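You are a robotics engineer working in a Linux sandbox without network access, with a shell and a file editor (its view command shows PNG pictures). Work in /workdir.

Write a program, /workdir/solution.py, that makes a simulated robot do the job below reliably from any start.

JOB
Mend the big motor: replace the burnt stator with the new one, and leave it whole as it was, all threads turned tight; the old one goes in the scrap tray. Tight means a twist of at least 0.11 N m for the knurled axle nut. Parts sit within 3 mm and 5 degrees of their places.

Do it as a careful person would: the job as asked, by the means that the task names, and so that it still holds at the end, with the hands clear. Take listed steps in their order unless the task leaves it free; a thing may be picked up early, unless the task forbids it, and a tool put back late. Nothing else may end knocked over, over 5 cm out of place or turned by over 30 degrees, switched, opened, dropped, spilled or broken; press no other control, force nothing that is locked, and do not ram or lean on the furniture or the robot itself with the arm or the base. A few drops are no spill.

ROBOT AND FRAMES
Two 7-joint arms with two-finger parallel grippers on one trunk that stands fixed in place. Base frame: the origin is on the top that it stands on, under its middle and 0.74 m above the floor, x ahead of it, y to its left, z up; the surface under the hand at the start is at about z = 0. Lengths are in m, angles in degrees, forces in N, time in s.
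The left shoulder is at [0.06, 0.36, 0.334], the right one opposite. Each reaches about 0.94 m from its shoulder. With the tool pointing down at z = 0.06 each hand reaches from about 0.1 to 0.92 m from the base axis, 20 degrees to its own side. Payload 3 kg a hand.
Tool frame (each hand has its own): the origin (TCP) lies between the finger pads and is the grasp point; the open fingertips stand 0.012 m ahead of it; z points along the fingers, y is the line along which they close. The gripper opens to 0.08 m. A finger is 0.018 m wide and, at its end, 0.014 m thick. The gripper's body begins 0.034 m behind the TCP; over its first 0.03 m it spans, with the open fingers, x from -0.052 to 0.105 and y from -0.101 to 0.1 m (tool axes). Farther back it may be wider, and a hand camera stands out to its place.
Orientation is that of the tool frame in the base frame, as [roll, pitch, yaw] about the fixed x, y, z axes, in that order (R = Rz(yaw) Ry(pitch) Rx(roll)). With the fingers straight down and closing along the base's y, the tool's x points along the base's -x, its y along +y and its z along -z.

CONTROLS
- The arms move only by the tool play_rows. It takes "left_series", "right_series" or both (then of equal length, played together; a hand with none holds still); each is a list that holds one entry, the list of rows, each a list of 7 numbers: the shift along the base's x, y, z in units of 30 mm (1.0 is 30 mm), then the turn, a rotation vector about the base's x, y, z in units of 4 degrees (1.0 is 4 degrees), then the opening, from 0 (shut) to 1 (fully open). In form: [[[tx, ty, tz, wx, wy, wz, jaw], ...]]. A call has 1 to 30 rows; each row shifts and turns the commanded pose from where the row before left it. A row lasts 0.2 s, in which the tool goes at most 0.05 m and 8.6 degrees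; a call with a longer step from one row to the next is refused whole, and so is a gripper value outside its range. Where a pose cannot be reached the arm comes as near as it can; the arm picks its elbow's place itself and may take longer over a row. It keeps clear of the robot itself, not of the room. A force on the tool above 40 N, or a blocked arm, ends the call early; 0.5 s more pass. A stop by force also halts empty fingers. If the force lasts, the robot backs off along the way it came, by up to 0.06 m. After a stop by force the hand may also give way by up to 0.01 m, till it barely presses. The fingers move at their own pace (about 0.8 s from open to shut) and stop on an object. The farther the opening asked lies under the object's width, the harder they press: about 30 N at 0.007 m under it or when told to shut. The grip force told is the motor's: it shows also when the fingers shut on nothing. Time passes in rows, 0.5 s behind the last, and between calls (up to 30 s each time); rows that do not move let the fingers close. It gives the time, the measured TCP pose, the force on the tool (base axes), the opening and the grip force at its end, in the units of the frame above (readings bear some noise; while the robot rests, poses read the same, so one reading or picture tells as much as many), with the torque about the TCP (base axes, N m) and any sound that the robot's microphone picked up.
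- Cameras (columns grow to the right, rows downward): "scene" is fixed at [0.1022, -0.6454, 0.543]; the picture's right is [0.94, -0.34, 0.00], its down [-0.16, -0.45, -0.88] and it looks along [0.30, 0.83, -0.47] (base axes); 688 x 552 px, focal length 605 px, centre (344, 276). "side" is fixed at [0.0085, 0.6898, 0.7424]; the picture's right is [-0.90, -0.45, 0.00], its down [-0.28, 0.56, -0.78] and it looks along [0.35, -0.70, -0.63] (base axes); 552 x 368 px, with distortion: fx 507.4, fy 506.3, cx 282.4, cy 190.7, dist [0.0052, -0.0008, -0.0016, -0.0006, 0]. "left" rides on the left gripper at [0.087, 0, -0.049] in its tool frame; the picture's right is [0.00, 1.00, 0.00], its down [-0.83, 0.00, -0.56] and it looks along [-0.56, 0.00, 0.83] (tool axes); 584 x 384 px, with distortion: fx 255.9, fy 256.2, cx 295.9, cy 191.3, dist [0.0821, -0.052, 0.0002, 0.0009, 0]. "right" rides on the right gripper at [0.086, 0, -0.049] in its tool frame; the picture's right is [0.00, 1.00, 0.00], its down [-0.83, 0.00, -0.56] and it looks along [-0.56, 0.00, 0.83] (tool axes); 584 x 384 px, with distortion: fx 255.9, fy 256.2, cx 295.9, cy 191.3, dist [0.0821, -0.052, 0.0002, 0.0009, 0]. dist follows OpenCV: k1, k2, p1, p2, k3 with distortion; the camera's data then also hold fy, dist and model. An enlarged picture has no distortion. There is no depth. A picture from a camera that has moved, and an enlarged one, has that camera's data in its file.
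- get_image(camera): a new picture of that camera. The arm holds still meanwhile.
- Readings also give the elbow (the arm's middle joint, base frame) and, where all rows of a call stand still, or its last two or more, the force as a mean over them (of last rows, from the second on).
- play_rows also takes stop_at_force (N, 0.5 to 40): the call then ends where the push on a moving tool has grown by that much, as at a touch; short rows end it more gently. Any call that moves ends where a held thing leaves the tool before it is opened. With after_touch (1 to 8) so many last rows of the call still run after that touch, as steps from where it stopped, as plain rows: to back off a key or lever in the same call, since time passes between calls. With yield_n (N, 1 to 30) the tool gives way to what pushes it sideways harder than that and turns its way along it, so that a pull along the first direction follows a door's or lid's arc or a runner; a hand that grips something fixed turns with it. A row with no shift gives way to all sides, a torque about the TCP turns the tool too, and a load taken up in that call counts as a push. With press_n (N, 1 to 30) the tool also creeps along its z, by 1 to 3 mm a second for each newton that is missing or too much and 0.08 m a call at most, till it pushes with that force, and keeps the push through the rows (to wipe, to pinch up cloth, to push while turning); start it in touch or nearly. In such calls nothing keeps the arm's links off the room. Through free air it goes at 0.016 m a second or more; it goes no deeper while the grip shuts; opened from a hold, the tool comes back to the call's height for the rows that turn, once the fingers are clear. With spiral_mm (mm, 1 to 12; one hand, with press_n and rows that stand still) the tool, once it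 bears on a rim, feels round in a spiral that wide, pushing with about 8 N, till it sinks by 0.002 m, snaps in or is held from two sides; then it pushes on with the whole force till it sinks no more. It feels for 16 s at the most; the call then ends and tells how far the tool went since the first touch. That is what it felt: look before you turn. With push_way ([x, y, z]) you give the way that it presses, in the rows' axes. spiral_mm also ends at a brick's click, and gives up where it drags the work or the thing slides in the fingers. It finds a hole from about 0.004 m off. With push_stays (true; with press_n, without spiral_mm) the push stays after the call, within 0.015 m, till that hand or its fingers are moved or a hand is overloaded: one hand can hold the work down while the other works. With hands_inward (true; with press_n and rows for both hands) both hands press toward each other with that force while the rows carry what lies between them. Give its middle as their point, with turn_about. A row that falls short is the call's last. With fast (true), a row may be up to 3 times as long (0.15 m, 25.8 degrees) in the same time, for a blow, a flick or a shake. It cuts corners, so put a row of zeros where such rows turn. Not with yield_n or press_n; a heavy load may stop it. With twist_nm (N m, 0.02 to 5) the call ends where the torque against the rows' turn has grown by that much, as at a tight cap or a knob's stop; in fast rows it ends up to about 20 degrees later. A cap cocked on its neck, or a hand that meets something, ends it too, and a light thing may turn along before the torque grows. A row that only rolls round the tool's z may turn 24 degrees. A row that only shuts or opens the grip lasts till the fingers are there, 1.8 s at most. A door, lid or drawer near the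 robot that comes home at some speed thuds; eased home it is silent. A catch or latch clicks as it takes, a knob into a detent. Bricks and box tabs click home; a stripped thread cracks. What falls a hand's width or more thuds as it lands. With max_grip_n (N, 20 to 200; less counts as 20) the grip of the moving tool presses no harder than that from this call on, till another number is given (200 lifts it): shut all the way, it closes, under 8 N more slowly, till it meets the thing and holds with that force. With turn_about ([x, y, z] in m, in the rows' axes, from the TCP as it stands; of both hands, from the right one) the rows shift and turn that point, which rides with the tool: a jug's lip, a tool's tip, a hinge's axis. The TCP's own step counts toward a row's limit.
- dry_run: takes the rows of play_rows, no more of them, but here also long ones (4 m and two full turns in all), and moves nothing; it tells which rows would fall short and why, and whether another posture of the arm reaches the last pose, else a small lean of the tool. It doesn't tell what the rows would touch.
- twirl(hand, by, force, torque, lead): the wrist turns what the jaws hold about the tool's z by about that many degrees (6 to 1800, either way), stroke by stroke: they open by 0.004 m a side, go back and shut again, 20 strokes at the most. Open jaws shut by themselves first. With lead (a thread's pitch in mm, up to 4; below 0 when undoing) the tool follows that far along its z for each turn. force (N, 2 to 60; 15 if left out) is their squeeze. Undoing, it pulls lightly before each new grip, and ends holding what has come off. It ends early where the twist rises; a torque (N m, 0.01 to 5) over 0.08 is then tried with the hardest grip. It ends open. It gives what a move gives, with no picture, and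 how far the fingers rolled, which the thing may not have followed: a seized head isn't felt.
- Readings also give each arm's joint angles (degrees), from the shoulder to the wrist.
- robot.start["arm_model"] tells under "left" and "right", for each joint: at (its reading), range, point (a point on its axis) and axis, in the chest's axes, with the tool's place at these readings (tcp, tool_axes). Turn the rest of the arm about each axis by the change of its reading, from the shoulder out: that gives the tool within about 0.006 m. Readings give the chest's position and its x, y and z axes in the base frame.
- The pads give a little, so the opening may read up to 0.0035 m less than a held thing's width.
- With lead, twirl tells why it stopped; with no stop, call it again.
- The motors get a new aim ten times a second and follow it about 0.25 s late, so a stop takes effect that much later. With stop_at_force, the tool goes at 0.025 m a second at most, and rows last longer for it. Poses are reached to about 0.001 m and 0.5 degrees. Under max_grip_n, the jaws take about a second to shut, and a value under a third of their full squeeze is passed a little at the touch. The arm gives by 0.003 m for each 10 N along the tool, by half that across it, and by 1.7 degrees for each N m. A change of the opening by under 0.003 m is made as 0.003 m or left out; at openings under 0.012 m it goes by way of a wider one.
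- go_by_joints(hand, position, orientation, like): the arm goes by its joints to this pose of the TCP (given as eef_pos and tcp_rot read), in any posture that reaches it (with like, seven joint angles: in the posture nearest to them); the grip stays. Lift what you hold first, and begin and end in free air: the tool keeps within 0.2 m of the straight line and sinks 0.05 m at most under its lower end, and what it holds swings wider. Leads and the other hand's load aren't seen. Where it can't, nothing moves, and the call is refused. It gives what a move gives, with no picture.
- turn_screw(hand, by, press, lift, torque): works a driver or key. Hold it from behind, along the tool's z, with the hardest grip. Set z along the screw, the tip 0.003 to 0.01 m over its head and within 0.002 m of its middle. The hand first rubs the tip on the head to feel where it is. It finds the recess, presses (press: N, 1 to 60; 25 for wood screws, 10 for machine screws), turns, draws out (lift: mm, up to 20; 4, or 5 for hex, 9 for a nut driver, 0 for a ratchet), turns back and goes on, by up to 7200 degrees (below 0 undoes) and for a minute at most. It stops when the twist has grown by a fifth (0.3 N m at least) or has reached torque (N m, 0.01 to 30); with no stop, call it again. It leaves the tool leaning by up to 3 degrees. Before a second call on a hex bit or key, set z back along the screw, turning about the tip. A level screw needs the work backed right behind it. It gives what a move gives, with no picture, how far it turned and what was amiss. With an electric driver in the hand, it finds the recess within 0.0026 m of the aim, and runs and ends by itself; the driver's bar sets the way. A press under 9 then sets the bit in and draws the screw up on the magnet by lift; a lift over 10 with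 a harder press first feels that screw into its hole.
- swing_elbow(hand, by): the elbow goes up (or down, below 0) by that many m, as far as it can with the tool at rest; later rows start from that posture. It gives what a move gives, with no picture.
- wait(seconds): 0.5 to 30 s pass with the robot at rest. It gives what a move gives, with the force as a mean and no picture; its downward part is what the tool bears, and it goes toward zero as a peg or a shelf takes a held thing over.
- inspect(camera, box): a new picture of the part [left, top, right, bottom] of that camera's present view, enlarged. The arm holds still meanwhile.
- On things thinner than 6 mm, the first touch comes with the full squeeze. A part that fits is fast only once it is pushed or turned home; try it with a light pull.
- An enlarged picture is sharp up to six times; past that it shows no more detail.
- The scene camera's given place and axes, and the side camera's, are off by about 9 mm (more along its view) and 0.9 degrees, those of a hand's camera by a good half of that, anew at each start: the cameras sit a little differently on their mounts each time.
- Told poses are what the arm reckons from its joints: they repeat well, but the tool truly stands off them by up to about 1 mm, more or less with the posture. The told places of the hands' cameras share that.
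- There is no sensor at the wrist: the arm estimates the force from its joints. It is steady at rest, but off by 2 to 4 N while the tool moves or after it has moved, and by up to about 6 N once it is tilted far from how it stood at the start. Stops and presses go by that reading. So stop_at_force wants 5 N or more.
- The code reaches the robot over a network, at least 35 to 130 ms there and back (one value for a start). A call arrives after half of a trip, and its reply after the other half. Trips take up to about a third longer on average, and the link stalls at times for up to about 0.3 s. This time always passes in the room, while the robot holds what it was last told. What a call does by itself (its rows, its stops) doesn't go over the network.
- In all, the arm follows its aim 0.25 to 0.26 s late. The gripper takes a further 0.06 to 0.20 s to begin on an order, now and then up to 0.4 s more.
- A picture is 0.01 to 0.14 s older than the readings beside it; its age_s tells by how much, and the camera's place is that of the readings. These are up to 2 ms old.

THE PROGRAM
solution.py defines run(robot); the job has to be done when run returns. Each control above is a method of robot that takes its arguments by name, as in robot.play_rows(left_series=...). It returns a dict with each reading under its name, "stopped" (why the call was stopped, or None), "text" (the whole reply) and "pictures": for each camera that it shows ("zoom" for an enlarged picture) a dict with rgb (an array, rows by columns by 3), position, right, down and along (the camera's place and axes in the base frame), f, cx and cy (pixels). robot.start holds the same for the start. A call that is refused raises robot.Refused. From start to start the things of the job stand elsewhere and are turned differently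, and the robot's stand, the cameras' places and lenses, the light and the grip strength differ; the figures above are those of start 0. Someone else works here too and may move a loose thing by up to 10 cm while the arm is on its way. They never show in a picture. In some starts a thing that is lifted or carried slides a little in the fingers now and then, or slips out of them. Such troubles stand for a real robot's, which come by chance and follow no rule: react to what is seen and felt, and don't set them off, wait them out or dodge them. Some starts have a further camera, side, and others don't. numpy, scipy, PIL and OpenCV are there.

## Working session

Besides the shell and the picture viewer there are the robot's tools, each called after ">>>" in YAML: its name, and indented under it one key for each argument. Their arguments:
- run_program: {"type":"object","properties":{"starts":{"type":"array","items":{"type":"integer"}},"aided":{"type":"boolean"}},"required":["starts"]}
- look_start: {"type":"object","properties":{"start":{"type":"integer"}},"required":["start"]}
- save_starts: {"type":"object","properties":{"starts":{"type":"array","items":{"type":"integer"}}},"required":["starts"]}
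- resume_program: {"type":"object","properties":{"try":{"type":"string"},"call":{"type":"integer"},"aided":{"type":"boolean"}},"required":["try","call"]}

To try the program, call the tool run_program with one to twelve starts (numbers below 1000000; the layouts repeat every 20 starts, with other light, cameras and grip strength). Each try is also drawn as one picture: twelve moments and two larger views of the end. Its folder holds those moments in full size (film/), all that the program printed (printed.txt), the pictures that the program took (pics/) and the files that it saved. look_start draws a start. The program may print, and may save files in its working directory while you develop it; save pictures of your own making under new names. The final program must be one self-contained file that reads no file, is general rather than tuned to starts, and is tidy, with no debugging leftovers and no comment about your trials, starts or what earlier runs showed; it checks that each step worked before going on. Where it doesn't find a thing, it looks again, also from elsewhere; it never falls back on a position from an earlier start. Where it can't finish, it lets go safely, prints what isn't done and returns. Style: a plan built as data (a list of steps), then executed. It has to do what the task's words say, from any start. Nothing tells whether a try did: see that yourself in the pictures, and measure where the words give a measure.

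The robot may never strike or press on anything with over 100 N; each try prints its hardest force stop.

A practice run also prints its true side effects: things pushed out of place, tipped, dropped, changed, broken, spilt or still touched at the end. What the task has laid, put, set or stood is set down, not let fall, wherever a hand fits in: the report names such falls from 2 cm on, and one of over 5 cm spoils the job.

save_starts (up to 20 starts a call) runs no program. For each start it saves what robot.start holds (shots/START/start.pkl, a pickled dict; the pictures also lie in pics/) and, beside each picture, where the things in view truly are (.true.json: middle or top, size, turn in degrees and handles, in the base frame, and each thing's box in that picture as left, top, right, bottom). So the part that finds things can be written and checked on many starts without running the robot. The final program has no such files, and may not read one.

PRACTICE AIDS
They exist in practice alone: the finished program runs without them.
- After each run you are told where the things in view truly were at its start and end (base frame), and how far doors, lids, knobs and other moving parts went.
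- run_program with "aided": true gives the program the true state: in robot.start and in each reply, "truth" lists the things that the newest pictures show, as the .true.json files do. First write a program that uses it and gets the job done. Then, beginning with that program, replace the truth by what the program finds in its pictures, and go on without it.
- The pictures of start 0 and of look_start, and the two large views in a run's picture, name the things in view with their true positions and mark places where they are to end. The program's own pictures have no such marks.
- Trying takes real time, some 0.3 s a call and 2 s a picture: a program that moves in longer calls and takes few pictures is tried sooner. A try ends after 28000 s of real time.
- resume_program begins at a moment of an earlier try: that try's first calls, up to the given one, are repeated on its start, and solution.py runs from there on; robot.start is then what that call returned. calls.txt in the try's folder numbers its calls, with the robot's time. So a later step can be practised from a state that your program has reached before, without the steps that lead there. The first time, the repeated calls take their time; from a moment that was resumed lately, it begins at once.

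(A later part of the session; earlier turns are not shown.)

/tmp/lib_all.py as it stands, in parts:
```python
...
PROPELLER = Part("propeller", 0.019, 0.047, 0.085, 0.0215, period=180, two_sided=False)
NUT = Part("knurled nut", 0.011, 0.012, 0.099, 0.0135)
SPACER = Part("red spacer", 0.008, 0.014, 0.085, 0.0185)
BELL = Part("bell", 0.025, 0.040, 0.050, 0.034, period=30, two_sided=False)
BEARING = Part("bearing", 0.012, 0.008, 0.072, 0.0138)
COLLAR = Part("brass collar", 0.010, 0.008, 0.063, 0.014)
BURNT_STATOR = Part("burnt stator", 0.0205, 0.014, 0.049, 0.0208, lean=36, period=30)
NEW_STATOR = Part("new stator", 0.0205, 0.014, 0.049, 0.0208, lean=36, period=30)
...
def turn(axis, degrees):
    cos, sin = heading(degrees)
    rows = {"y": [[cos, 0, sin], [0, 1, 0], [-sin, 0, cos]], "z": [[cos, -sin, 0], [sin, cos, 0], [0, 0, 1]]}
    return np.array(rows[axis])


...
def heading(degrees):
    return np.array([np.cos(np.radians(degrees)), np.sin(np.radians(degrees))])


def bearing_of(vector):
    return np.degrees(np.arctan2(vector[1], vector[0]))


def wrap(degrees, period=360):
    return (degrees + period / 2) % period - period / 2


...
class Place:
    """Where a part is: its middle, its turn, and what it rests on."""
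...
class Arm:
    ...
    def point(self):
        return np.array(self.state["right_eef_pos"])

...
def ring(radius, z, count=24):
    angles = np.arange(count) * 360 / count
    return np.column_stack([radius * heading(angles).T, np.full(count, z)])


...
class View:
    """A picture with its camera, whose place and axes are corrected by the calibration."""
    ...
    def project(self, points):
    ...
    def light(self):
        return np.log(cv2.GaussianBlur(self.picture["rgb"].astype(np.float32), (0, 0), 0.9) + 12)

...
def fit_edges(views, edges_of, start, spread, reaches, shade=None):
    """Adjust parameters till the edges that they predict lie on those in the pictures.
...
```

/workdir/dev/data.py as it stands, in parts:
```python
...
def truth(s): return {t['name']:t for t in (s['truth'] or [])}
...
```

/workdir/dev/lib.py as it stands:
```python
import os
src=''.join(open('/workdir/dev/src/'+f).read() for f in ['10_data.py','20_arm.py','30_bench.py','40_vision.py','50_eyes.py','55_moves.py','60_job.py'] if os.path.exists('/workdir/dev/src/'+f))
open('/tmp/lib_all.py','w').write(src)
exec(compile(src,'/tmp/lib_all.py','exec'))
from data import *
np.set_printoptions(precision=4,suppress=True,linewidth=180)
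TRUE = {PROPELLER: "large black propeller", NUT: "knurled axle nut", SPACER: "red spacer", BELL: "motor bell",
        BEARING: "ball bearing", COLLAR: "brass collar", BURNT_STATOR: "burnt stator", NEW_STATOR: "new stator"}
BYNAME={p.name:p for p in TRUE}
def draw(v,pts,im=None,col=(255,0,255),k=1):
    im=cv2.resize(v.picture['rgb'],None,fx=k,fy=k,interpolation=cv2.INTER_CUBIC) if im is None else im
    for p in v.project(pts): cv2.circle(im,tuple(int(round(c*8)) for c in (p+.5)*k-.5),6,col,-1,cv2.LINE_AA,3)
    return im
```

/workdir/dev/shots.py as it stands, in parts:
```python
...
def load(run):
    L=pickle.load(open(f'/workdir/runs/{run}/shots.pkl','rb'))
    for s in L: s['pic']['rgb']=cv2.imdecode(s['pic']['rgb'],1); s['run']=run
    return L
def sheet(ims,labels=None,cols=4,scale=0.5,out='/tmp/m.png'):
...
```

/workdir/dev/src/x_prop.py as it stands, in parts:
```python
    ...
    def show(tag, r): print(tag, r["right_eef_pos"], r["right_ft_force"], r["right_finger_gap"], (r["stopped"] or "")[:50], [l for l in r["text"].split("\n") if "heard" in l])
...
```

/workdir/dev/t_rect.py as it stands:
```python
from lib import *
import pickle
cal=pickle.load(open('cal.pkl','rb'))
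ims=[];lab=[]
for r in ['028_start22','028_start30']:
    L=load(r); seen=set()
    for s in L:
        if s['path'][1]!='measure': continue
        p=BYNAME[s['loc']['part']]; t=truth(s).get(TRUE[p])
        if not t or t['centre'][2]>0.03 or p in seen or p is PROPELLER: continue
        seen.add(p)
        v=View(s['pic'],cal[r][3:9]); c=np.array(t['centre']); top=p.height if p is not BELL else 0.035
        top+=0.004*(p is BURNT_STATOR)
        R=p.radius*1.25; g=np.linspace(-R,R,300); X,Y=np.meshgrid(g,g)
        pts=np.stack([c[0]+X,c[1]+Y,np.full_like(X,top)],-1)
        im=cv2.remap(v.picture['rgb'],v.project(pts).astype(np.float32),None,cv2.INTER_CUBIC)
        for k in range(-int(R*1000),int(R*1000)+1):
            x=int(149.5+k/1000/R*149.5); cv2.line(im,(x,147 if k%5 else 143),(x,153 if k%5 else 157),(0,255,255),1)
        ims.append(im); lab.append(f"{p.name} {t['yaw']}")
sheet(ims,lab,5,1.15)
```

View /tmp/m.png

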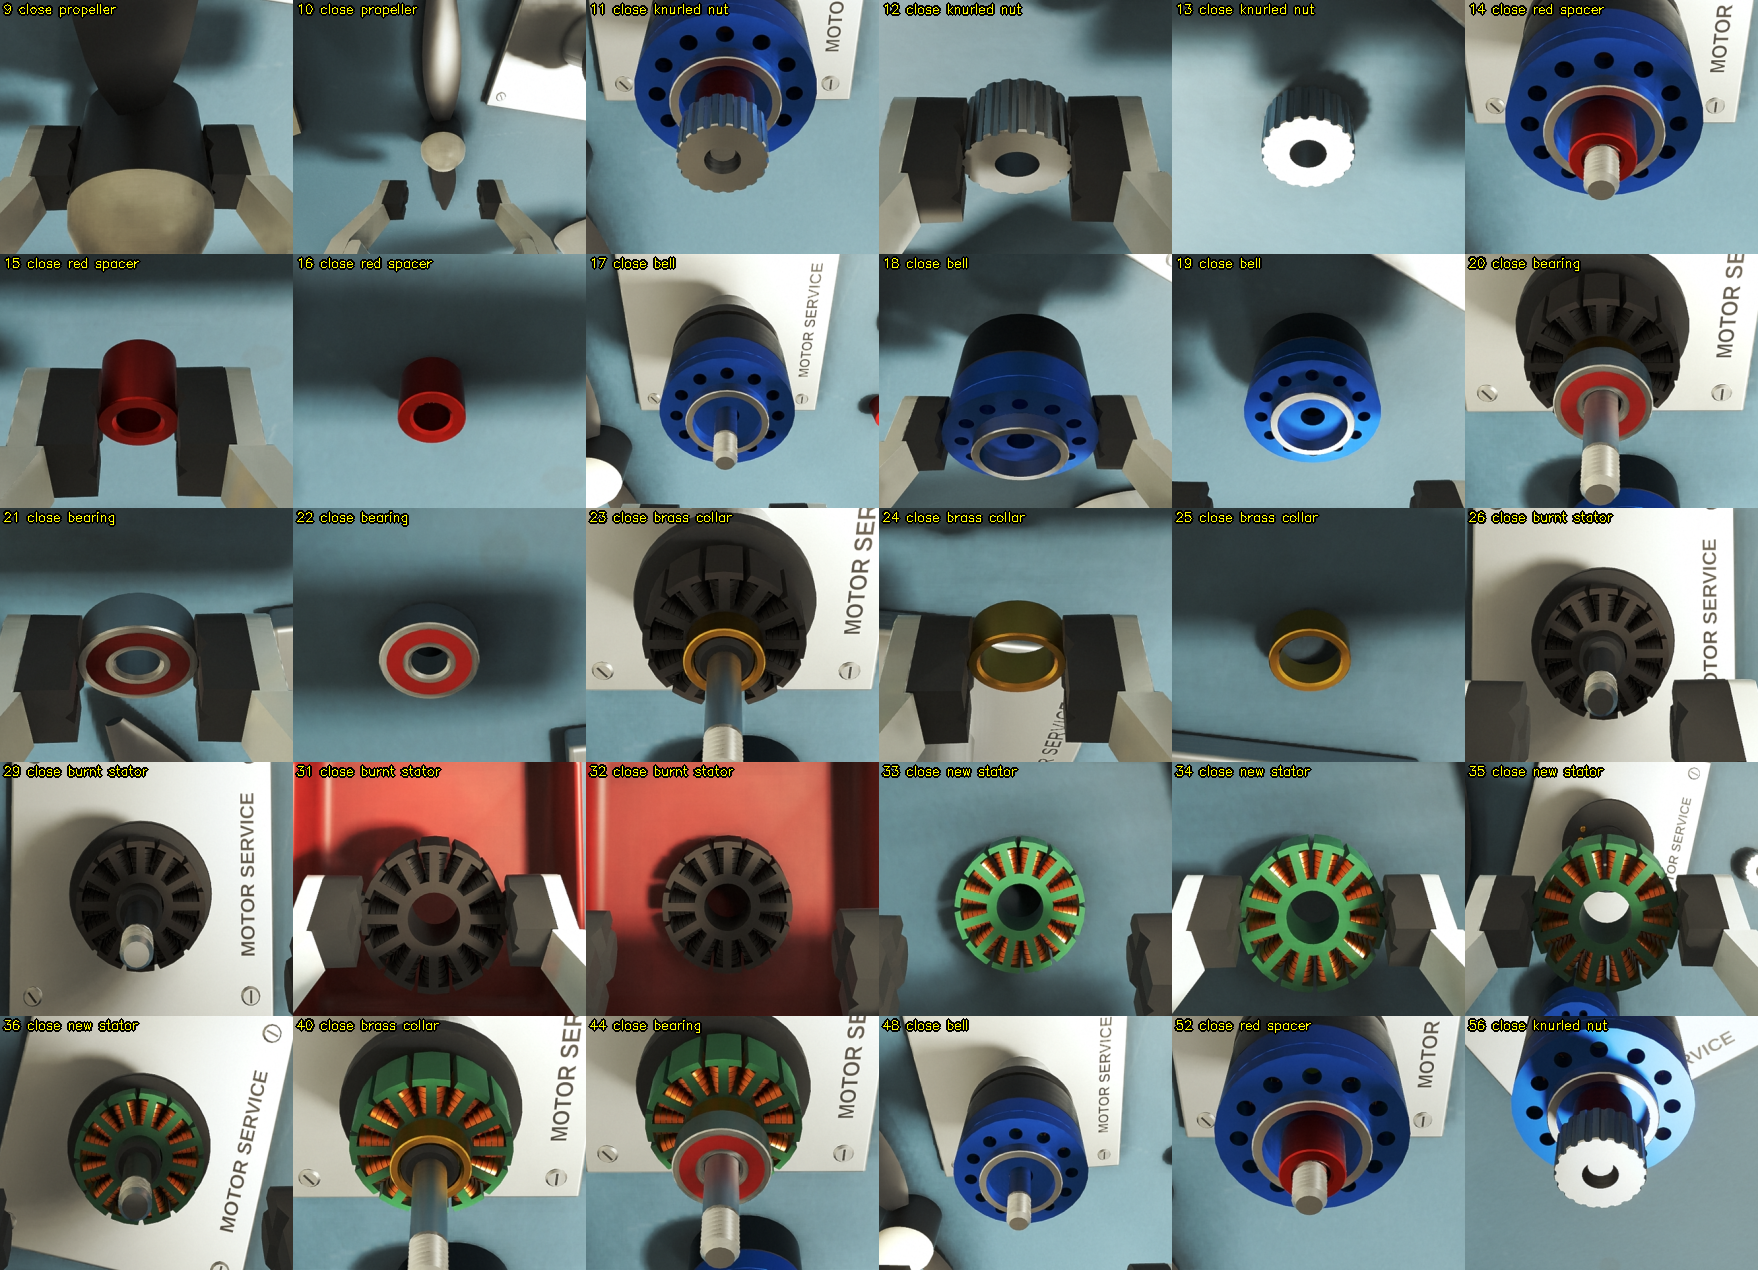

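```bash
cd /workdir/dev; sed -i "s/s\['path'\]\[1\]!='measure'/'measure' not in s['path']/" t_rect.py; python3 t_rect.py && echo ok
```

```text
ok
```

View /tmp/m.png

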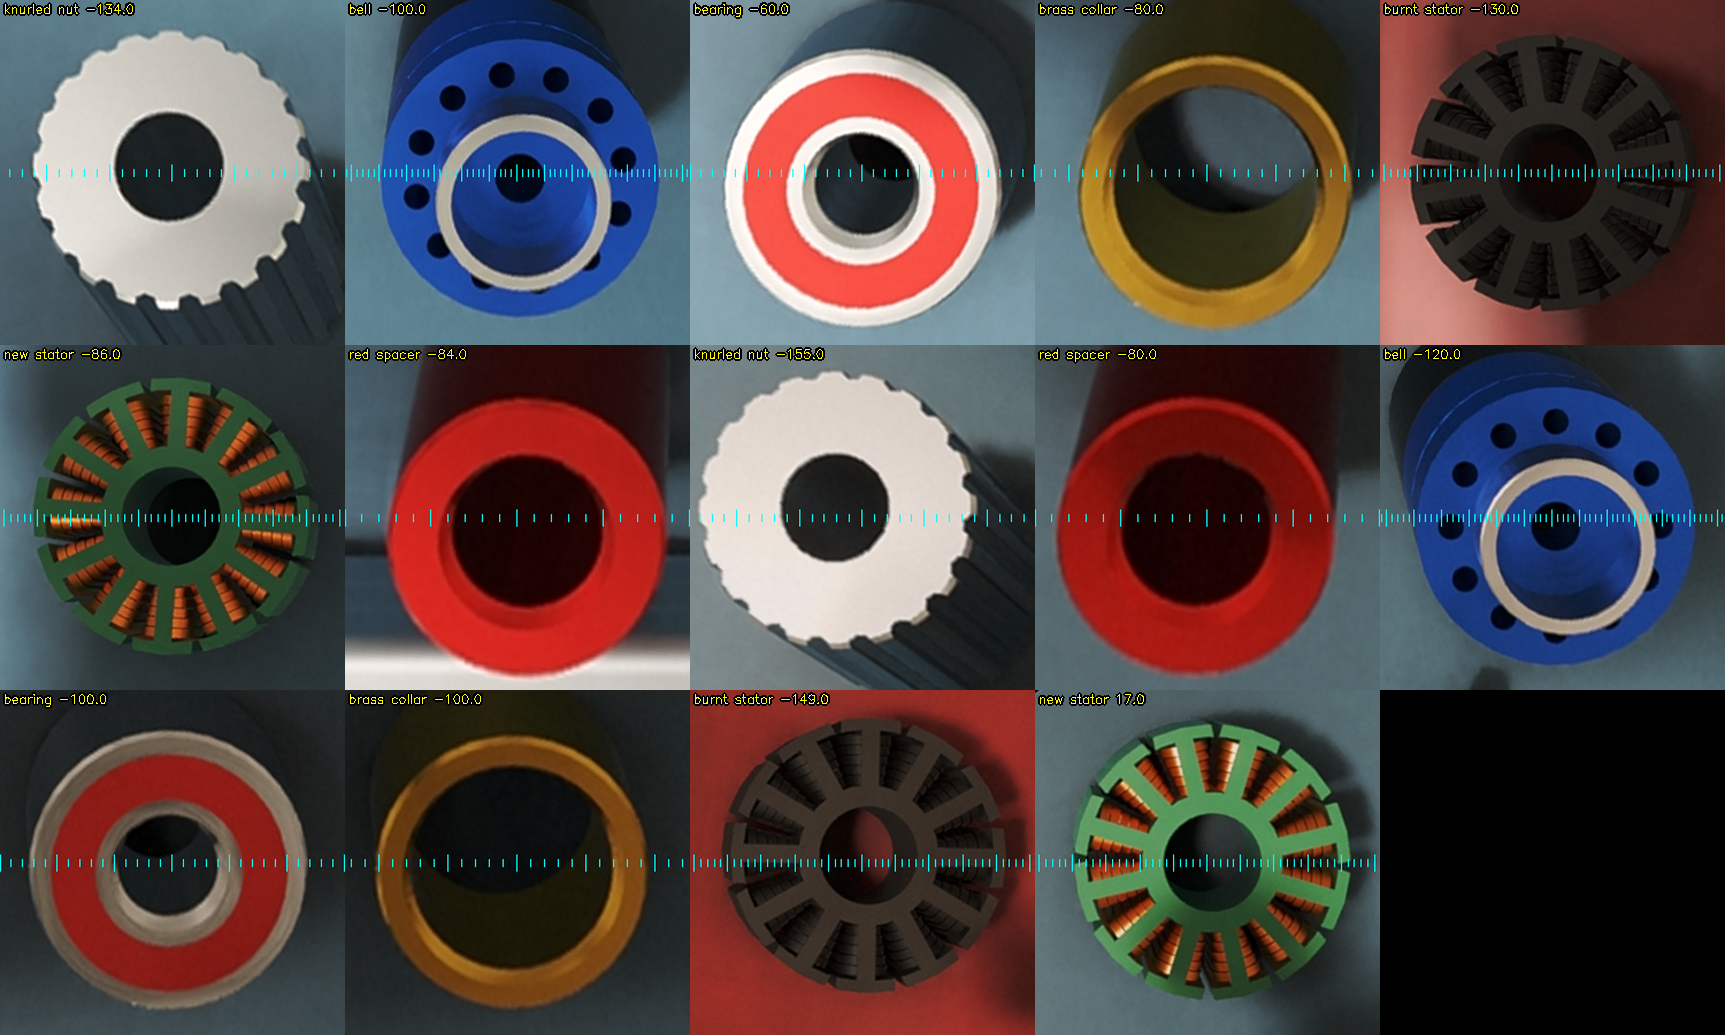

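```bash
cd /workdir/dev; cat > t_prop.py <<'E'
from lib import *
import pickle
cal=pickle.load(open('cal.pkl','rb'))
def shape(view,c,yaw,q):
    R,zb,H,L0,L1,W,zl,pitch,power=q
    A=turn('z',yaw); eye=(view.position-c)@A
    P=[];T=[]
    a=np.radians(bearing_of(eye))
    # dome silhouette (ellipsoid)
    S=np.array([R,R,H]); e=(eye-[0,0,zb])/S; d=np.linalg.norm(e); n=e/d
    u=np.cross([0,0,1],n);u/=np.linalg.norm(u);w=np.cross(n,u)
    t=np.linspace(0.15,np.pi-0.15,24)[:,None]; rr=np.sqrt(1-1/d**2)
    P.append((n/d+rr*(np.cos(t)*u+np.sin(t)*w))*S+[0,0,zb]);T.append((-np.sin(t)*u+np.cos(t)*w)*S/R)
    t=a+np.linspace(-1.3,1.3,24)
    P.append(np.c_[R*np.cos(t),R*np.sin(t),0*t+zb]);T.append(np.c_[-np.sin(t),np.cos(t),0*t])
    t=np.linspace(-.85,.9,14)
    for s in (1,-1):
        for k in (1,-1):
            wd=k*W*(1-t*t)**power
            P.append(np.c_[wd*np.cos(pitch),s*((L0+L1)/2+t*(L1-L0)/2),zl+s*wd*np.sin(pitch)]);T.append(np.tile([0,1.,0],(14,1)))
    return np.vstack(P)@A.T+c,np.vstack(T)@A.T
ims=[]
for r in ['028_start22','028_start30','028_start24']:
    L=load(r);v=cal[r]; views=[View(s['pic'],v[3:9]) for s in L if 'calibrate' in s['path']]
    c=np.array([*v[:2],0.085])
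    q0=[0.019,0.03,0.017,0.012,0.127,0.014,0.022,0.0,0.6,0]
    q,sh=fit_edges(views,lambda view,q,_:shape(view,c,q[9],q[:9]),q0,np.array([.001,.005,.005,.005,.005,.003,.005,.3,.2,3]),(20,12,6,3,2))
    print(q,sh)
    if not ims: ims=[draw(w,shape(w,c,q[9],q[:9])[0]) for w in views]
sheet(ims,None,3,0.9)
E
python3 t_prop.py
```

```text
[ 0.019   0.0307  0.017   0.0119  0.127   0.0147  0.0131 -0.3127  0.4836 -0.0511] 0.6711538461538461
[ 0.019   0.0308  0.017   0.0118  0.127   0.0145  0.0134 -0.3098  0.467   0.0464] 0.6458333333333334
[ 0.0189  0.0311  0.017   0.012   0.127   0.0148  0.0133 -0.3173  0.4807  0.1694] 0.5625
```

View /tmp/m.png

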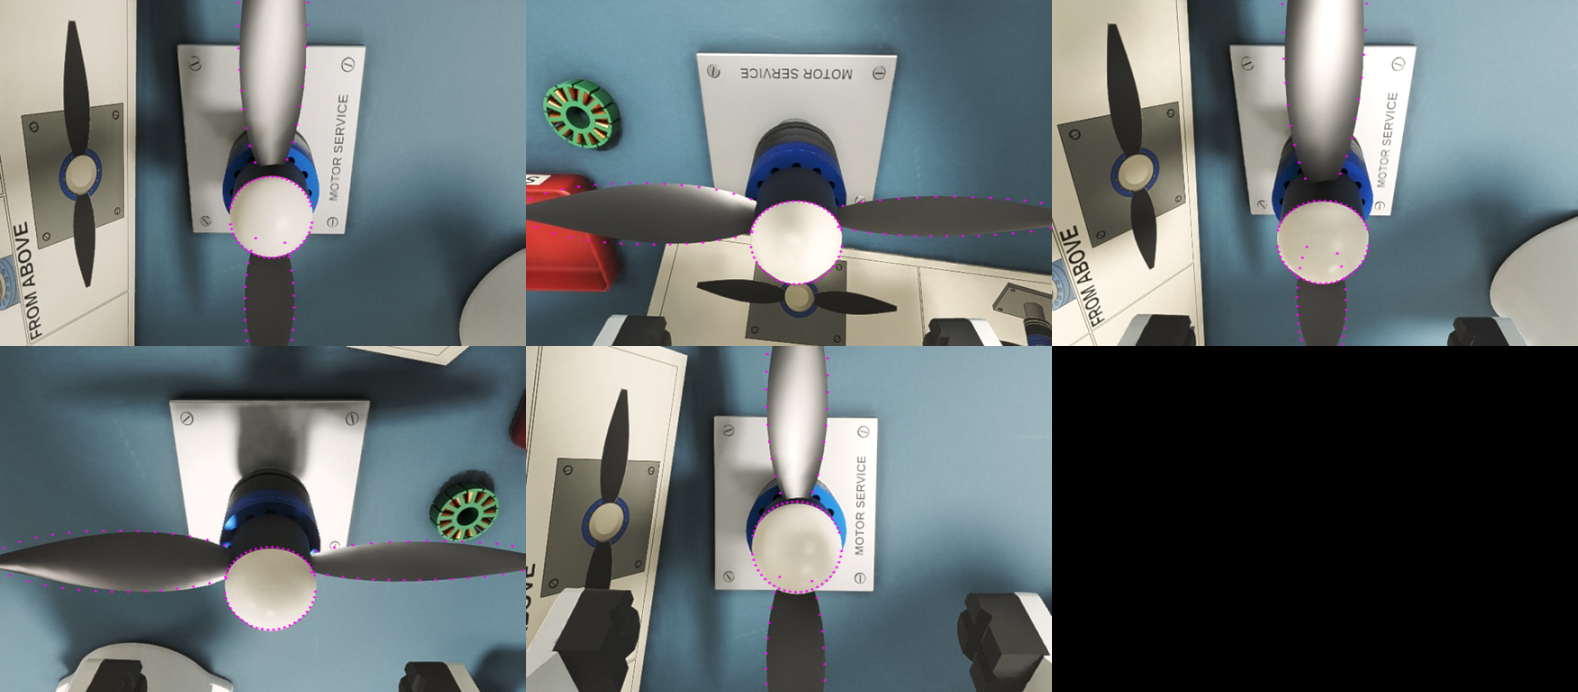

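```bash
cd /workdir/dev; cat > t_prop.py <<'E'
from lib import *
import pickle
cal=pickle.load(open('cal.pkl','rb'))
Y=np.array([.028,.045,.062,.08,.098,.118])
def shape(c,q):
    A=turn('z',q[0]);P=[];T=[]
    y=np.linspace(.03,.118,20)
    for s in (1,-1):
        for k in (1,-1):
            wd=k*np.interp(y,Y,q[4:10]); pitch=np.interp(y,Y[[0,-1]],q[2:4])
            P.append(np.c_[wd*np.cos(pitch),s*y,q[1]+s*wd*np.sin(pitch)]);T.append(np.tile([0,1.,0],(20,1)))
    return np.vstack(P)@A.T+c,np.vstack(T)@A.T
ims=[]
for r in ['028_start22','028_start30','028_start24']:
    L=load(r);v=cal[r]; views=[View(s['pic'],v[3:9]) for s in L if 'calibrate' in s['path']]+[View(L[k]['pic'],v[3:9]) for k in range(9) if 'measure' in L[k]['path']]
    c=np.array([*v[:2],0.085])
    q0=[0,.0133,-.31,-.31,.01,.0135,.0147,.0135,.01,.005]
    q,sh=fit_edges(views,lambda view,q,_:shape(c,q),q0,np.array([2,.004,.3,.3]+[.003]*6),(12,8,6,3,2))
    print(q,sh)
E
python3 t_prop.py
```

```text
[-0.1181  0.0132 -0.3476 -0.1759  0.0107  0.0138  0.0145  0.0131  0.0098  0.0049] 0.7333333333333333
[-0.0956  0.0134 -0.3383 -0.1951  0.0106  0.0137  0.0144  0.013   0.0097  0.0049] 0.6696428571428571
[ 0.0369  0.0132 -0.3461 -0.1682  0.0109  0.0139  0.0146  0.0131  0.0099  0.0052] 0.6107142857142858
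```

```bash
cd /workdir/runs; grep -H -B3 "SLID\|TILTED" 02[3458]_*/log.txt | grep -E "step|SLID|TILTED" | sed 's/.log.txt.//' | grep -B1 -E "SLID|TILTED" | grep -v "^--" | cut -c1-130 | head -70; grep -c "slipped" 02[3458]_*/log.txt | tr '\n' ' ' | sed 's/.log.txt//g'
```

```text
023_start0  TILTED {'name': 'knurled axle nut', 'centre': [0.21, 0.109, 0.006], 'size': [0.022, 0.022, 0.012], 'yaw': -95.0, 'tilt
023_start0  TILTED {'name': 'knurled axle nut', 'centre': [0.21, 0.109, 0.006], 'size': [0.022, 0.022, 0.012], 'yaw': -95.0, 'tilt
023_start0  TILTED {'name': 'knurled axle nut', 'centre': [0.21, 0.109, 0.006], 'size': [0.022, 0.022, 0.012], 'yaw': -95.0, 'tilt
023_start0  SLID [ 0.0003 -0.0002  0.0001] 180
023_start0  SLID [ 0.0002 -0.0003 -0.0002] 179
023_start0  TILTED {'name': 'knurled axle nut', 'centre': [0.196, 0.147, 0.006], 'size': [0.022, 0.022, 0.012], 'yaw': -125.0, 'ti
023_start0step 8: take off the bearing
023_start0  SLID [ 0.0002 -0.0003  0.002 ] 0
023_start14  SLID [-0.0008  0.0001  0.0016] 1
024_start0step 10: put the burnt stator in the scrap tray
024_start0  SLID [-0.0014 -0.0002  0.0023] 2
024_start11step 10: put the burnt stator in the scrap tray
024_start11  SLID [-0.0002 -0.0009 -0.0016] 0
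024_start14step 10: put the burnt stator in the scrap tray
024_start14  SLID [-0.0024  0.      0.0039] 1
024_start14  SLID [-0.0195 -0.0002  0.0297] 0
024_start17step 4: pull off the propeller
024_start17  SLID [0.     0.0006 0.0202] 0
024_start17  SLID [-0.0001  0.0001  0.0194] 1
024_start3step 7: take off the bell
024_start3  SLID [ 0.0002 -0.0011  0.0018] 0
024_start3step 9: take off the brass collar
024_start3  SLID [-0.0012 -0.0008 -0.001 ] 0
024_start3step 10: put the burnt stator in the scrap tray
024_start3  SLID [-0.0022 -0.0009  0.002 ] 1
024_start4step 7: take off the bell
024_start4  SLID [0.0004 0.0007 0.0023] 0
024_start4step 10: put the burnt stator in the scrap tray
024_start4  SLID [-0.0003  0.0003  0.    ] 2
024_start6step 8: take off the bearing
024_start6  SLID [0.0011 0.0002 0.0014] 0
024_start6step 9: take off the brass collar
024_start6  SLID [0.0014 0.0012 0.0004] 0
024_start8step 8: take off the bearing
024_start8  SLID [ 0.0008 -0.0009  0.0014] 1
024_start9step 8: take off the bearing
024_start9  SLID [0.0005 0.     0.0026] 0
028_start34step 11: fit the new stator
028_start34  SLID [-0.0094  0.0007  0.0132] 0
028_start37step 16: screw on the knurled nut and turn it tight
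028_start37  SLID [-0.0006 -0.0001  0.0073] 5
028_start37  SLID [ 0.0007 -0.0006  0.0005] 4
023_start0:2 023_start14:0 023_start3:1 023_start6:0 024_start0:0 024_start1:0 024_start11:0 024_start14:1 024_start17:0 024_start2:0 024_start3:3 024_start4:0 024_start5:1 024_start6:0 024_start8:0 024_start9:2 025_start0:1 025_start14:1 025_start17:2 025_start3:0 025_start5:0 025_start6:0 028_start21:1 028_start22:2 028_start24:0 028_start27:1 028_start28:0 028_start29:0 028_start30:0 028_start34:2 028_start35:0 028_start37:1 
```

```bash
cd /workdir/dev; cat > mk_set.py <<'E'
# light-weight data set: one pickle per run, with calibration
from lib import *
import pickle
cal=pickle.load(open('cal.pkl','rb'))
RING={NUT:(.0075,.012),SPACER:(.0065,.014),BELL:(.023,.035),BEARING:(.0083,.008),COLLAR:(.0088,.008),BURNT_STATOR:(.009,.014),NEW_STATOR:(.009,.014),PROPELLER:(.01,.044)}
C={p.name:[] for p in RING}
for r,v in cal.items():
    for s in load(r):
        if not ({'measure','in_hand'}&set(s['path'])): continue
        p=BYNAME[s['loc']['part']]; t=truth(s).get(TRUE[p])
        if not t or t['tilt']>3: continue
        w=View(s['pic'],v[3:9]); pts=ring(RING[p][0],RING[p][1]-p.height/2,12)+t['centre']
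        px=np.rint(w.project(pts)).astype(int); px=px[(px>=0).all(1)&(px<w.frame).all(1)]
        l=w.light[px[:,1],px[:,0]]
        if len(l)>4: l=np.median(l,0); C[p.name].append([l[0]-l[1],l[2]-l[1],np.exp(l.max())-12])
for k,c in C.items():
    c=np.array(c); print(k,len(c)); print(np.percentile(c,[0,2,50,98,100],axis=0).T.round(2))
pickle.dump(C,open('col.pkl','wb'))
E
time python3 mk_set.py
```

```text
knurled nut 147
[[ -0.12  -0.06   0.02   0.11   0.14]
 [ -0.19  -0.17  -0.03   0.03   0.08]
 [ 42.74  71.96 141.12 254.56 254.81]]
red spacer 135
[[  0.47   1.     1.39   1.56   1.62]
 [ -0.26  -0.23  -0.13  -0.04   0.05]
 [ 47.96  53.15 135.86 235.48 252.55]]
bell 137
[[ -0.86  -0.81  -0.62  -0.36  -0.33]
 [  0.41   0.52   0.72   0.85   0.95]
 [ 67.48  83.49 136.21 193.13 216.66]]
bearing 131
[[ -0.2    0.05   1.02   1.35   1.4 ]
 [ -0.19  -0.16  -0.08   0.     0.05]
 [ 44.96  59.56 138.41 244.8  252.  ]]
brass collar 135
[[ -0.15   0.03   0.29   0.47   0.5 ]
 [ -1.19  -1.14  -0.82  -0.53   0.08]
 [ 26.92  44.71 110.36 204.94 233.32]]
burnt stator 520
[[  0.     0.03   0.09   0.19   0.2 ]
 [ -0.18  -0.16  -0.1   -0.03   0.01]
 [ 27.31  32.11  64.07 102.34 110.75]]
new stator 84
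[[ -0.71  -0.7   -0.56  -0.26  -0.11]
 [ -0.52  -0.52  -0.3   -0.27  -0.27]
 [ 44.55  50.22 168.47 208.07 219.05]]
propeller 103
[[ -0.03  -0.02   0.03   0.13   0.14]
 [ -0.24  -0.22  -0.09  -0.03  -0.01]
 [ 56.01  64.92 180.15 227.85 253.24]]
real	0m7.304s
user	0m7.150s
sys	0m0.296s
```

```bash
cd /workdir/dev/src; cat > 40_vision.py <<'E'


class View:
    """A picture with its camera, whose place and axes are corrected by the calibration."""

    def __init__(self, picture, correction):
        self.picture = picture
        self.frame = np.array(picture["rgb"].shape[1::-1])
        self.aim(correction)

    def aim(self, correction):
        axes = np.array([self.picture[name] for name in ("right", "down", "along")]).T
        self.position = self.picture["position"] + axes @ correction[:3]
        self.axes = axes @ Rotation.from_rotvec(correction[3:]).as_matrix()

    def project(self, points):
        seen = (points - self.position) @ self.axes
        depth = np.maximum(seen[..., 2], 1e-3)
        x, y = seen[..., 0] / depth, seen[..., 1] / depth
        if "dist" in self.picture:
            k1, k2, p1, p2, k3 = self.picture["dist"]
            r2 = np.minimum(x * x + y * y, 2.0)
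            gain = 1 + r2 * (k1 + r2 * (k2 + r2 * k3))
            x, y = (x * gain + 2 * p1 * x * y + p2 * (r2 + 2 * x * x),
                    y * gain + 2 * p2 * x * y + p1 * (r2 + 2 * y * y))
        f = self.picture["f"]
        return np.stack([self.picture["cx"] + f * x, self.picture["cy"] + self.picture.get("fy", f) * y], -1) - 0.5

    def shows(self, points):
        pixels = self.project(points)
        return ((pixels > 0) & (pixels < self.frame - 1)).all(axis=-1)

    def scale(self, point):
        """Pixels to the metre at a point."""
        return self.picture["f"] / max(0.03, (point - self.position) @ self.axes[:, 2])

    def normals(self, edges):
        """The picture's directions across edges, each of which is a point and a tangent."""
        along = self.project(edges[:, 0] + 0.0005 * edges[:, 1]) - self.project(edges[:, 0])
        return along[:, ::-1] * [-1, 1] / (np.linalg.norm(along, axis=1, keepdims=True) + 1e-9)

    def read(self, image, points, *layer):
        """An image's values where the points show; 0 outside the picture."""
        pixels = np.rint(self.project(points)).astype(int)
        within = np.clip(pixels, 0, self.frame - 1)
        return image[(*layer, within[..., 1], within[..., 0])] * (within == pixels).all(axis=-1)

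    @cached_property
    def light(self):
        return np.log(cv2.GaussianBlur(self.picture["rgb"].astype(np.float32), (0, 0), 0.9) + 12)

    @cached_property
    def colours(self):
        """A mask for each colour that the things have."""
        red, green, blue = np.moveaxis(self.light, -1, 0)
        reddish, bluish, value = red - green, blue - green, np.exp(self.light.max(axis=-1)) - 12
        table = (bluish - reddish > 0.14) & (reddish < -0.08) & (bluish > -0.08) & (bluish < 0.3)
        grey = ~table & (abs(reddish - 0.05) < 0.23) & (abs(bluish + 0.06) < 0.24)
        return dict(table=table, grey=grey, pale=grey & (value > 90), dark=grey & (value < 125),
                    red=(reddish > 0.3) & (reddish + 1.3 * bluish > 0), green=(reddish < -0.15) & (bluish < -0.12),
                    yellow=(bluish < -0.3) & (reddish > -0.1) & (reddish + 1.3 * bluish < 0),
                    blue=(bluish > 0.3) & (reddish < -0.25))

    def edge_maps(self, blur):
        """How clear an edge there is at each pixel, for each of 12 directions across it."""
        light = cv2.GaussianBlur(self.light, (0, 0), blur)
        dx, dy = (cv2.Sobel(light, -1, *order) * np.hypot(blur, 0.9) / 8 for order in ((1, 0), (0, 1)))
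        xx, xy, yy = (dx * dx).mean(axis=-1), (dx * dy).mean(axis=-1), (dy * dy).mean(axis=-1)
        across = np.sqrt(np.abs([xx * c * c + 2 * xy * c * s + yy * s * s for c, s in heading(np.arange(12) * 15).T]))
        clear = np.maximum(across - 1.5 * np.roll(across, 6, axis=0), 0).astype(np.float32)
        return clear / (clear + 0.035)

    def edges_near(self, edges, reach, shade=None):
        """The clearest edge within reach pixels of each expected one: its pixel, normal and weight.

        With shade, a mix of the three colours, only a fall of that shade along the normal counts.
        """
        pixels, normals = self.project(edges[:, 0]), self.normals(edges)
        steps = np.arange(-reach - 0.5, reach + 0.6, 0.25)
        lines = (pixels[:, None] + steps[:, None] * normals[:, None]).astype(np.float32)
        profile = sum(cv2.remap(self.light, lines + np.float32(aside * normals[:, None, ::-1] * [-1, 1]), None,
                                cv2.INTER_LINEAR, borderMode=cv2.BORDER_REPLICATE) for aside in (-1.5, 0, 1.5)) / 3
        change, steps = profile[:, :-4] - profile[:, 4:], steps[2:-2]
        strength = np.linalg.norm(change, axis=-1) / 3 ** 0.5 if shade is None else np.maximum(change @ shade, 0)
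        best = np.argmax(strength * np.exp(-0.7 * (steps / reach) ** 2), axis=1)
        found, strength = pixels + steps[best, None] * normals, strength[np.arange(len(best)), best]
        usable = ((found > 2) & (found < self.frame - 3)).all(axis=1) & (abs(steps[best]) < reach - 0.3)
        return found, normals, usable * strength / (strength + 0.02)


def fit_edges(views, edges_of, start, spread, reaches, shade=None):
    """Adjust values till the edges that edges_of(view, values) predicts lie on those in the pictures.

    spread says how far each value is expected to be off. Gives the values and the share of edges that fit.
    """
    values = start = np.array(start, float)
    for reach in reaches:
        found = [view.edges_near(edges_of(view, values), reach, shade) for view in views]
        weights = np.concatenate([weight for *_, weight in found])

        def misses(steps):
            return np.concatenate([((view.project(edges_of(view, start + steps * spread)[:, 0]) - pixels)
                                    * normals).sum(axis=1) for view, (pixels, normals, _) in zip(views, found)])

        def residuals(steps):
            miss = misses(steps) / (0.25 * reach)
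            return np.concatenate([weights * np.sign(miss) * np.sqrt(np.log1p(miss ** 2)), steps])

        steps = least_squares(residuals, (values - start) / spread, max_nfev=12).x
        share = np.mean((abs(misses(steps)) < 0.5 * reach) & (weights > 0.4))
        values = start + steps * spread
    return values, share


def placed(edges, centre, axes):
    return edges @ axes.T + [centre, [0, 0, 0]]


def line(start, end, count):
    points = np.linspace(start, end, count)
    return np.stack([points, 0 * points + (points[-1] - points[0]) / np.linalg.norm(points[-1] - points[0])], axis=1)


def arc(radius, z, middle=0.0, half=180.0):
    cos, sin = heading(middle + np.arange(-half + 5, half, 10))
    return np.array([[radius * cos, radius * sin, z + 0 * cos], [-sin, cos, 0 * cos]]).transpose(2, 0, 1)


def rectangle(half, z, count, margin=0.0):
    """A level rectangle's edges, short of its corners, with normals that point outward in a picture."""
    x, y = np.add(half, margin)
    sides = [line([x, 0.007 - y, z], [x, y - 0.007, z], count), line([x - 0.007, y, z], [0.007 - x, y, z], count)]
    return np.vstack([side @ turn("z", yaw) for side in sides for yaw in (0, 180)])


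class TableMap:
    """Views laid flat over a square of the table."""

    def __init__(self, views, middle, half, cell):
        self.views, self.cell = views, cell
        steps = np.arange(-half, half, cell)
        self.cells = np.stack(np.meshgrid(middle[0] + steps, middle[1] + steps, [0], indexing="ij"), axis=-1)[:, :, 0]

    def layer(self, colour, z):
        """For each cell, the share of the views that show it in a colour at a height; a little if none shows it."""
        points = self.cells + [0, 0, z]
        hits = sum(view.read(view.colours[colour], points) for view in self.views)
        return np.float32((hits + 0.003) / (sum(view.shows(points) for view in self.views) + 0.01))

    def best_place(self, marks, yaws):
        """Where a thing is that has these colours at these level sets of points, and how well it matches."""
        layers = [np.pad(self.layer(colour, points[0, 2]), 100) for colour, points in marks]
        size, best = len(self.cells), (-1, None)
        for yaw in yaws:
            score = np.zeros((size, size), np.float32)
            for layer, (_, points) in zip(layers, marks):
                corners = 100 + np.rint((points @ turn("z", yaw).T)[:, :2] / self.cell).astype(int)
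                score += sum(layer[i:i + size, j:j + size] for i, j in corners) / len(points) / len(marks)
            score = cv2.GaussianBlur(score, (0, 0), 1)
            if score.max() > best[0]:
                best = score.max(), Place(self.cells.reshape(-1, 3)[score.argmax()], float(yaw))
        return best

    @cached_property
    def bare(self):
        """For each cell, how far round it the table was seen to be bare."""
        seen = np.any([view.read(view.colours["table"], self.cells) for view in self.views], axis=0)
        return ndimage.distance_transform_edt(ndimage.binary_closing(seen)) * self.cell

    @cached_property
    def far_edge(self):
        return self.cells[self.bare > 0.03, 0].max() + 0.03

    def is_bare(self, points, margin):
        rows, columns = np.rint((points - self.cells[0, 0])[:, :2] / self.cell).astype(int).clip(0, len(self.cells) - 1).T
        return self.bare[rows, columns].min() > margin


@dataclass(frozen=True)
class Looks:
    """How a part looks; a circle on it is given by its radius and its depth under the part's top."""
    top: str            # colour of the top
    side: str           # colour of the rest
    tinted: tuple       # the circle along which the top has its colour
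    circles: tuple      # the circular edges of the top, the rim first
    dotted: tuple = ()  # the circle through its 12 teeth (1) or holes (-1)


STATOR_LOOKS = (0.009, 0), ((0.0205, 0), (0.00725, 0)), (0.015, 0, 1)
LOOKS = {
    PROPELLER: Looks("grey", "grey", (0.010, 0.003), ((0.019, 0.016),)),
    NUT: Looks("grey", "grey", (0.0075, 0), ((0.0108, 0), (0.00435, 0))),
    SPACER: Looks("red", "red", (0.0062, 0), ((0.008, 0.0003), (0.0044, 0.0008))),
    BELL: Looks("blue", "dark", (0.023, 0.005), ((0.025, 0.005), (0.0153, 0), (0.0127, 0)), (0.019, 0.005, -1)),
    BEARING: Looks("red", "grey", (0.0083, 0), ((0.012, 0.0003), (0.0102, 0), (0.0064, 0))),
    COLLAR: Looks("yellow", "yellow", (0.0088, 0), ((0.010, 0.0003), (0.00735, 0.0008))),
    BURNT_STATOR: Looks("dark", "dark", *STATOR_LOOKS),
    NEW_STATOR: Looks("green", "green", *STATOR_LOOKS),
}
BLADE_STATIONS = ((0.028, 0.0107), (0.045, 0.0138), (0.062, 0.0145), (0.080, 0.0131), (0.098, 0.0098), (0.118, 0.005))
BLADE_CHORD, BLADE_LEVEL, DOME_MIDDLE = np.array([0.96, 0, -0.28]), -0.0102, 0.0058


def blade_edges():
    sides = [[side * width * BLADE_CHORD + [0, y, BLADE_LEVEL] for y, width in BLADE_STATIONS] for side in (-1, 1)]
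    blade = np.vstack([line(start, end, 4)[:3] for side in sides for start, end in zip(side, side[1:])])
    return np.vstack([blade, blade @ turn("z", 180)])


def outline(part, eye):
    """What shows of a part from a point in its own axes: edges, a colour, and points of that colour."""
    looks, top = LOOKS[part], part.height / 2
    if eye[2] < 0 and part.two_sided:
        edges, colour, points = outline(part, eye * [1, 1, -1])
        return edges * [1, 1, -1], colour, points * [1, 1, -1]
    facing, off_axis = bearing_of(eye), np.hypot(*eye[:2])
    side = np.degrees(np.arccos(min(1.0, part.radius / off_axis)))   # half the angle of the side that shows
    rim = top - looks.circles[0][1]
    edges = [arc(part.radius, -top, facing, 180 if eye[2] < -top else side)]
    edges += [line([*foot, 0.001 - top], [*foot, rim - 0.001], int(6 * (top + rim) / part.radius * side / 90) + 2)
              for foot in part.radius * heading([facing - side, facing + side]).T if side > 45]
    top_shows = eye[2] > top + 0.25 * off_axis
    if part is PROPELLER:
        sight = eye - [0, 0, DOME_MIDDLE]
        inward = part.radius ** 2 / np.linalg.norm(sight)
        toward_eye = turn("z", facing) @ turn("y", bearing_of([sight[2], off_axis]))
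        dome = arc((part.radius ** 2 - inward ** 2) ** 0.5, inward, 180, 80)
        edges += [arc(part.radius, rim, facing, 80), placed(dome, [0, 0, DOME_MIDDLE], toward_eye)]
    elif top_shows:
        edges += [arc(radius, top - depth) for radius, depth in looks.circles]
    else:
        edges.append(arc(part.radius, rim, facing, side))
    if top_shows:
        return np.vstack(edges), looks.top, ring(looks.tinted[0], top - looks.tinted[1], 12)
    return np.vstack(edges), looks.side, np.vstack([arc(part.radius, z, facing, 30)[:, 0] for z in (-top / 2, -top / 4)])


class Match:
    """Matches the edges and the colour of a part to a view."""

    def __init__(self, view, part, point):
        self.view, self.part = view, part
        self.scale = view.scale(point)
        self.maps = view.edge_maps(max(0.7, 0.0003 * self.scale))

    def model(self, centre, axes, blades):
        edges, colour, points = outline(self.part, (self.view.position - centre) @ axes)
        if blades and self.part is PROPELLER:
            edges = np.vstack([edges, blade_edges()])
        return edges[self.view.shows(centre + edges[:, 0] @ axes.T)], colour, points

    def scores(self, centres, axes, blades=True):
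        """How well the part matches, from 0 to 1, with its middle at each of the centres."""
        view, middle = self.view, centres.mean(axis=0)
        edges, colour, points = self.model(middle, axes, blades)
        scores = view.read(view.colours[colour], centres[:, None] + points @ axes.T).mean(axis=1)
        if len(edges) < 20:
            return 0 * scores
        likely = scores > 0.3
        direction = np.rint(bearing_of(view.normals(placed(edges, middle, axes)).T) / 15).astype(int) % 12
        clear = view.read(self.maps, centres[likely, None] + edges[:, 0] @ axes.T, direction).mean(axis=1)
        scores[likely] = clear * np.minimum(1, scores[likely] + 0.3)
        return scores * likely

    def spun(self, centre, axes):
        """The axes, turned about the part's own axis as its blades, teeth or holes show."""
        if self.part is PROPELLER:
            return max((axes @ turn("z", yaw) for yaw in np.arange(-90, 90, 1.5)),
                       key=lambda turned: self.scores(centre[None], turned)[0])
        if not self.part.period:
            return axes
        radius, depth, sign = LOOKS[self.part].dotted
        points = centre + ring(radius, self.part.height / 2 - depth, 180) @ axes.T
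        wave = np.fft.fft(sign * self.view.read(self.view.light[..., 1], points))[12]
        return axes @ turn("z", -np.angle(wave, deg=True) / 12)

    def refined(self, centre, axes, shift, tilt):
        """Fit the part's middle and axes, which may be off by about shift (x, y, z) and tilt; score them."""
        for reach in (0.0012, 0.0007):
            edges = self.model(centre, axes, True)[0]
            if len(edges) < 20:
                return 0.0, centre, axes

            def turned(values):
                return axes @ Rotation.from_rotvec(values[3:], degrees=True).as_matrix()

            values, _ = fit_edges([self.view], lambda _, values: placed(edges, centre + values[:3], turned(values)),
                                  np.zeros(6), np.array([*shift, tilt, tilt, 2]), [max(2.0, reach * self.scale)])
            centre, axes = centre + values[:3], turned(values)
        return self.scores(centre[None], axes)[0], centre, axes
E
cd ..; cat > t_match.py <<'E'
from lib import *
import pickle,sys,time
cal=pickle.load(open('cal.pkl','rb'))
R={p.name:[] for p in TRUE}
g=np.arange(-.008,.008,.0007); G=np.array([(x,y,0) for x in g for y in g])
for r,v in list(cal.items())[int(sys.argv[1])::int(sys.argv[2])]:
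    for i,s in enumerate(load(r)):
        if 'measure' not in s['path']: continue
        p=BYNAME[s['loc']['part']]; t=truth(s).get(TRUE[p])
        if not t or t['tilt']>3 or np.linalg.norm(s['loc']['place']['centre']-t['centre'])>.01: continue
        w=View(s['pic'],v[3:9]); c=np.array(t['centre']); m=Match(w,p,c)
        sc=m.scores(c+G,np.eye(3),False); c1=c+G[sc.argmax()]
        ax=m.spun(c1,np.eye(3)); q,c2,ax=m.refined(c1,ax,(.002,.002,.0001),.1)
        ax=m.spun(c2,ax) if p is not PROPELLER else ax
        q3,c3,ax3=m.refined(c2,ax,(.004,.004,.004),.1)
        away=(c-w.position)[:2]; away/=np.linalg.norm(away); d=(c2-c)[:2]
        far=np.linalg.norm(G+c-c1,axis=1)>.003
        R[p.name].append([c[2]>.04,q,sc[far].max(),1000*d@away,1000*(d[0]*away[1]-d[1]*away[0]),1000*(c3-c)[2],wrap(bearing_of(ax[:,0])-t['yaw']-90,p.period or 1)])
for k,a in R.items():
    a=np.array(a)
    for mnt in (0,1):
        b=a[a[:,0]==mnt]
        if len(b): print(f"{k:13s} m{mnt} n{len(b):3d} q",np.percentile(b[:,1],[0,10,50]).round(2),'2nd',b[:,2].max().round(2),'along,across,dz,yaw mean',b[:,3:].mean(0).round(1),'sd',b[:,3:].std(0).round(1),'max',abs(b[:,3:]).max(0).round(1))
E
time python3 t_match.py 0 2
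```

```text
propeller     m0 n 19 q [0.51 0.53 0.59] 2nd 0.42 along,across,dz,yaw mean [0.1 0.2 0.4 0.1] sd [0.8 1.  0.4 0.3] max [1.9 1.9 1.2 0.5]
propeller     m1 n 22 q [0.55 0.57 0.59] 2nd 0.4 along,across,dz,yaw mean [0.7 0.1 0.7 0.1] sd [1.  0.7 0.3 0.2] max [3.2 1.3 1.2 0.6]
knurled nut   m0 n 19 q [0.48 0.6  0.64] 2nd 0.26 along,across,dz,yaw mean [ 1.7  0.3 -0.9 -0. ] sd [0.8 0.8 0.7 0. ] max [3.5 1.7 2.5 0.1]
knurled nut   m1 n 28 q [0.53 0.53 0.57] 2nd 0.35 along,across,dz,yaw mean [ 1.4 -0.1  0.2  0. ] sd [0.8 0.8 0.5 0. ] max [3.9 1.6 1.3 0. ]
red spacer    m0 n 22 q [0.82 0.84 0.85] 2nd 0.39 along,across,dz,yaw mean [ 1.4 -0.1 -0.1  0. ] sd [0.7 0.9 0.5 0. ] max [3.4 1.7 1.1 0. ]
red spacer    m1 n 20 q [0.62 0.63 0.64] 2nd 0.39 along,across,dz,yaw mean [ 1.3 -0.2  0.1  0. ] sd [0.7 0.8 0.2 0. ] max [3.  1.9 0.5 0. ]
bell          m0 n 21 q [0.76 0.79 0.81] 2nd 0.44 along,across,dz,yaw mean [ 1.3 -0.   0.5 -0. ] sd [0.6 0.8 0.3 0.5] max [2.6 1.7 0.8 1. ]
bell          m1 n 20 q [0.73 0.74 0.77] 2nd 0.44 along,across,dz,yaw mean [ 1.1  0.1 -0.1  0.1] sd [0.6 0.8 0.3 0.4] max [2.7 1.2 0.7 0.7]
bearing       m0 n 20 q [0.75 0.77 0.8 ] 2nd 0.35 along,across,dz,yaw mean [ 1.2  0.2  0.9 -0. ] sd [0.7 0.7 0.3 0. ] max [3.3 1.3 1.3 0. ]
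bearing       m1 n 20 q [0.69 0.7  0.73] 2nd 0.28 along,across,dz,yaw mean [0.8 0.1 0.6 0. ] sd [0.9 0.9 0.2 0. ] max [3.6 1.5 1.2 0. ]
brass collar  m0 n 20 q [0.5  0.79 0.82] 2nd 0.43 along,across,dz,yaw mean [ 1.   0.  -0.7 -0. ] sd [1.1 0.5 0.4 0. ] max [3.2 0.9 1.4 0. ]
brass collar  m1 n 20 q [0.56 0.59 0.69] 2nd 0.31 along,across,dz,yaw mean [ 1.1 -0.1  0.1 -0. ] sd [0.8 0.8 0.4 0. ] max [3.1 1.4 1.1 0. ]
burnt stator  m0 n129 q [0.67 0.69 0.73] 2nd 0.39 along,across,dz,yaw mean [ 0.9 -0.2  0.1  0.1] sd [1.1 0.6 0.4 0.3] max [2.9 1.6 0.7 0.9]
burnt stator  m1 n 13 q [0.42 0.43 0.51] 2nd 0.32 along,across,dz,yaw mean [ 0.9 -0.3 -0.2  0. ] sd [0.8 0.6 0.3 0.3] max [2.4 1.4 0.6 0.7]
new stator    m0 n  7 q [0.66 0.68 0.71] 2nd 0.37 along,across,dz,yaw mean [ 0.8 -0.3  0.3  0. ] sd [0.8 0.5 0.3 0.4] max [2.1 1.2 0.8 0.8]
new stator    m1 n  7 q [0.56 0.57 0.6 ] 2nd 0.31 along,across,dz,yaw mean [ 0.9 -0.4  0.4 -0. ] sd [0.4 0.5 0.3 0.3] max [1.4 1.1 0.8 0.4]
real	0m34.920s
user	0m34.157s
sys	0m0.863s
```

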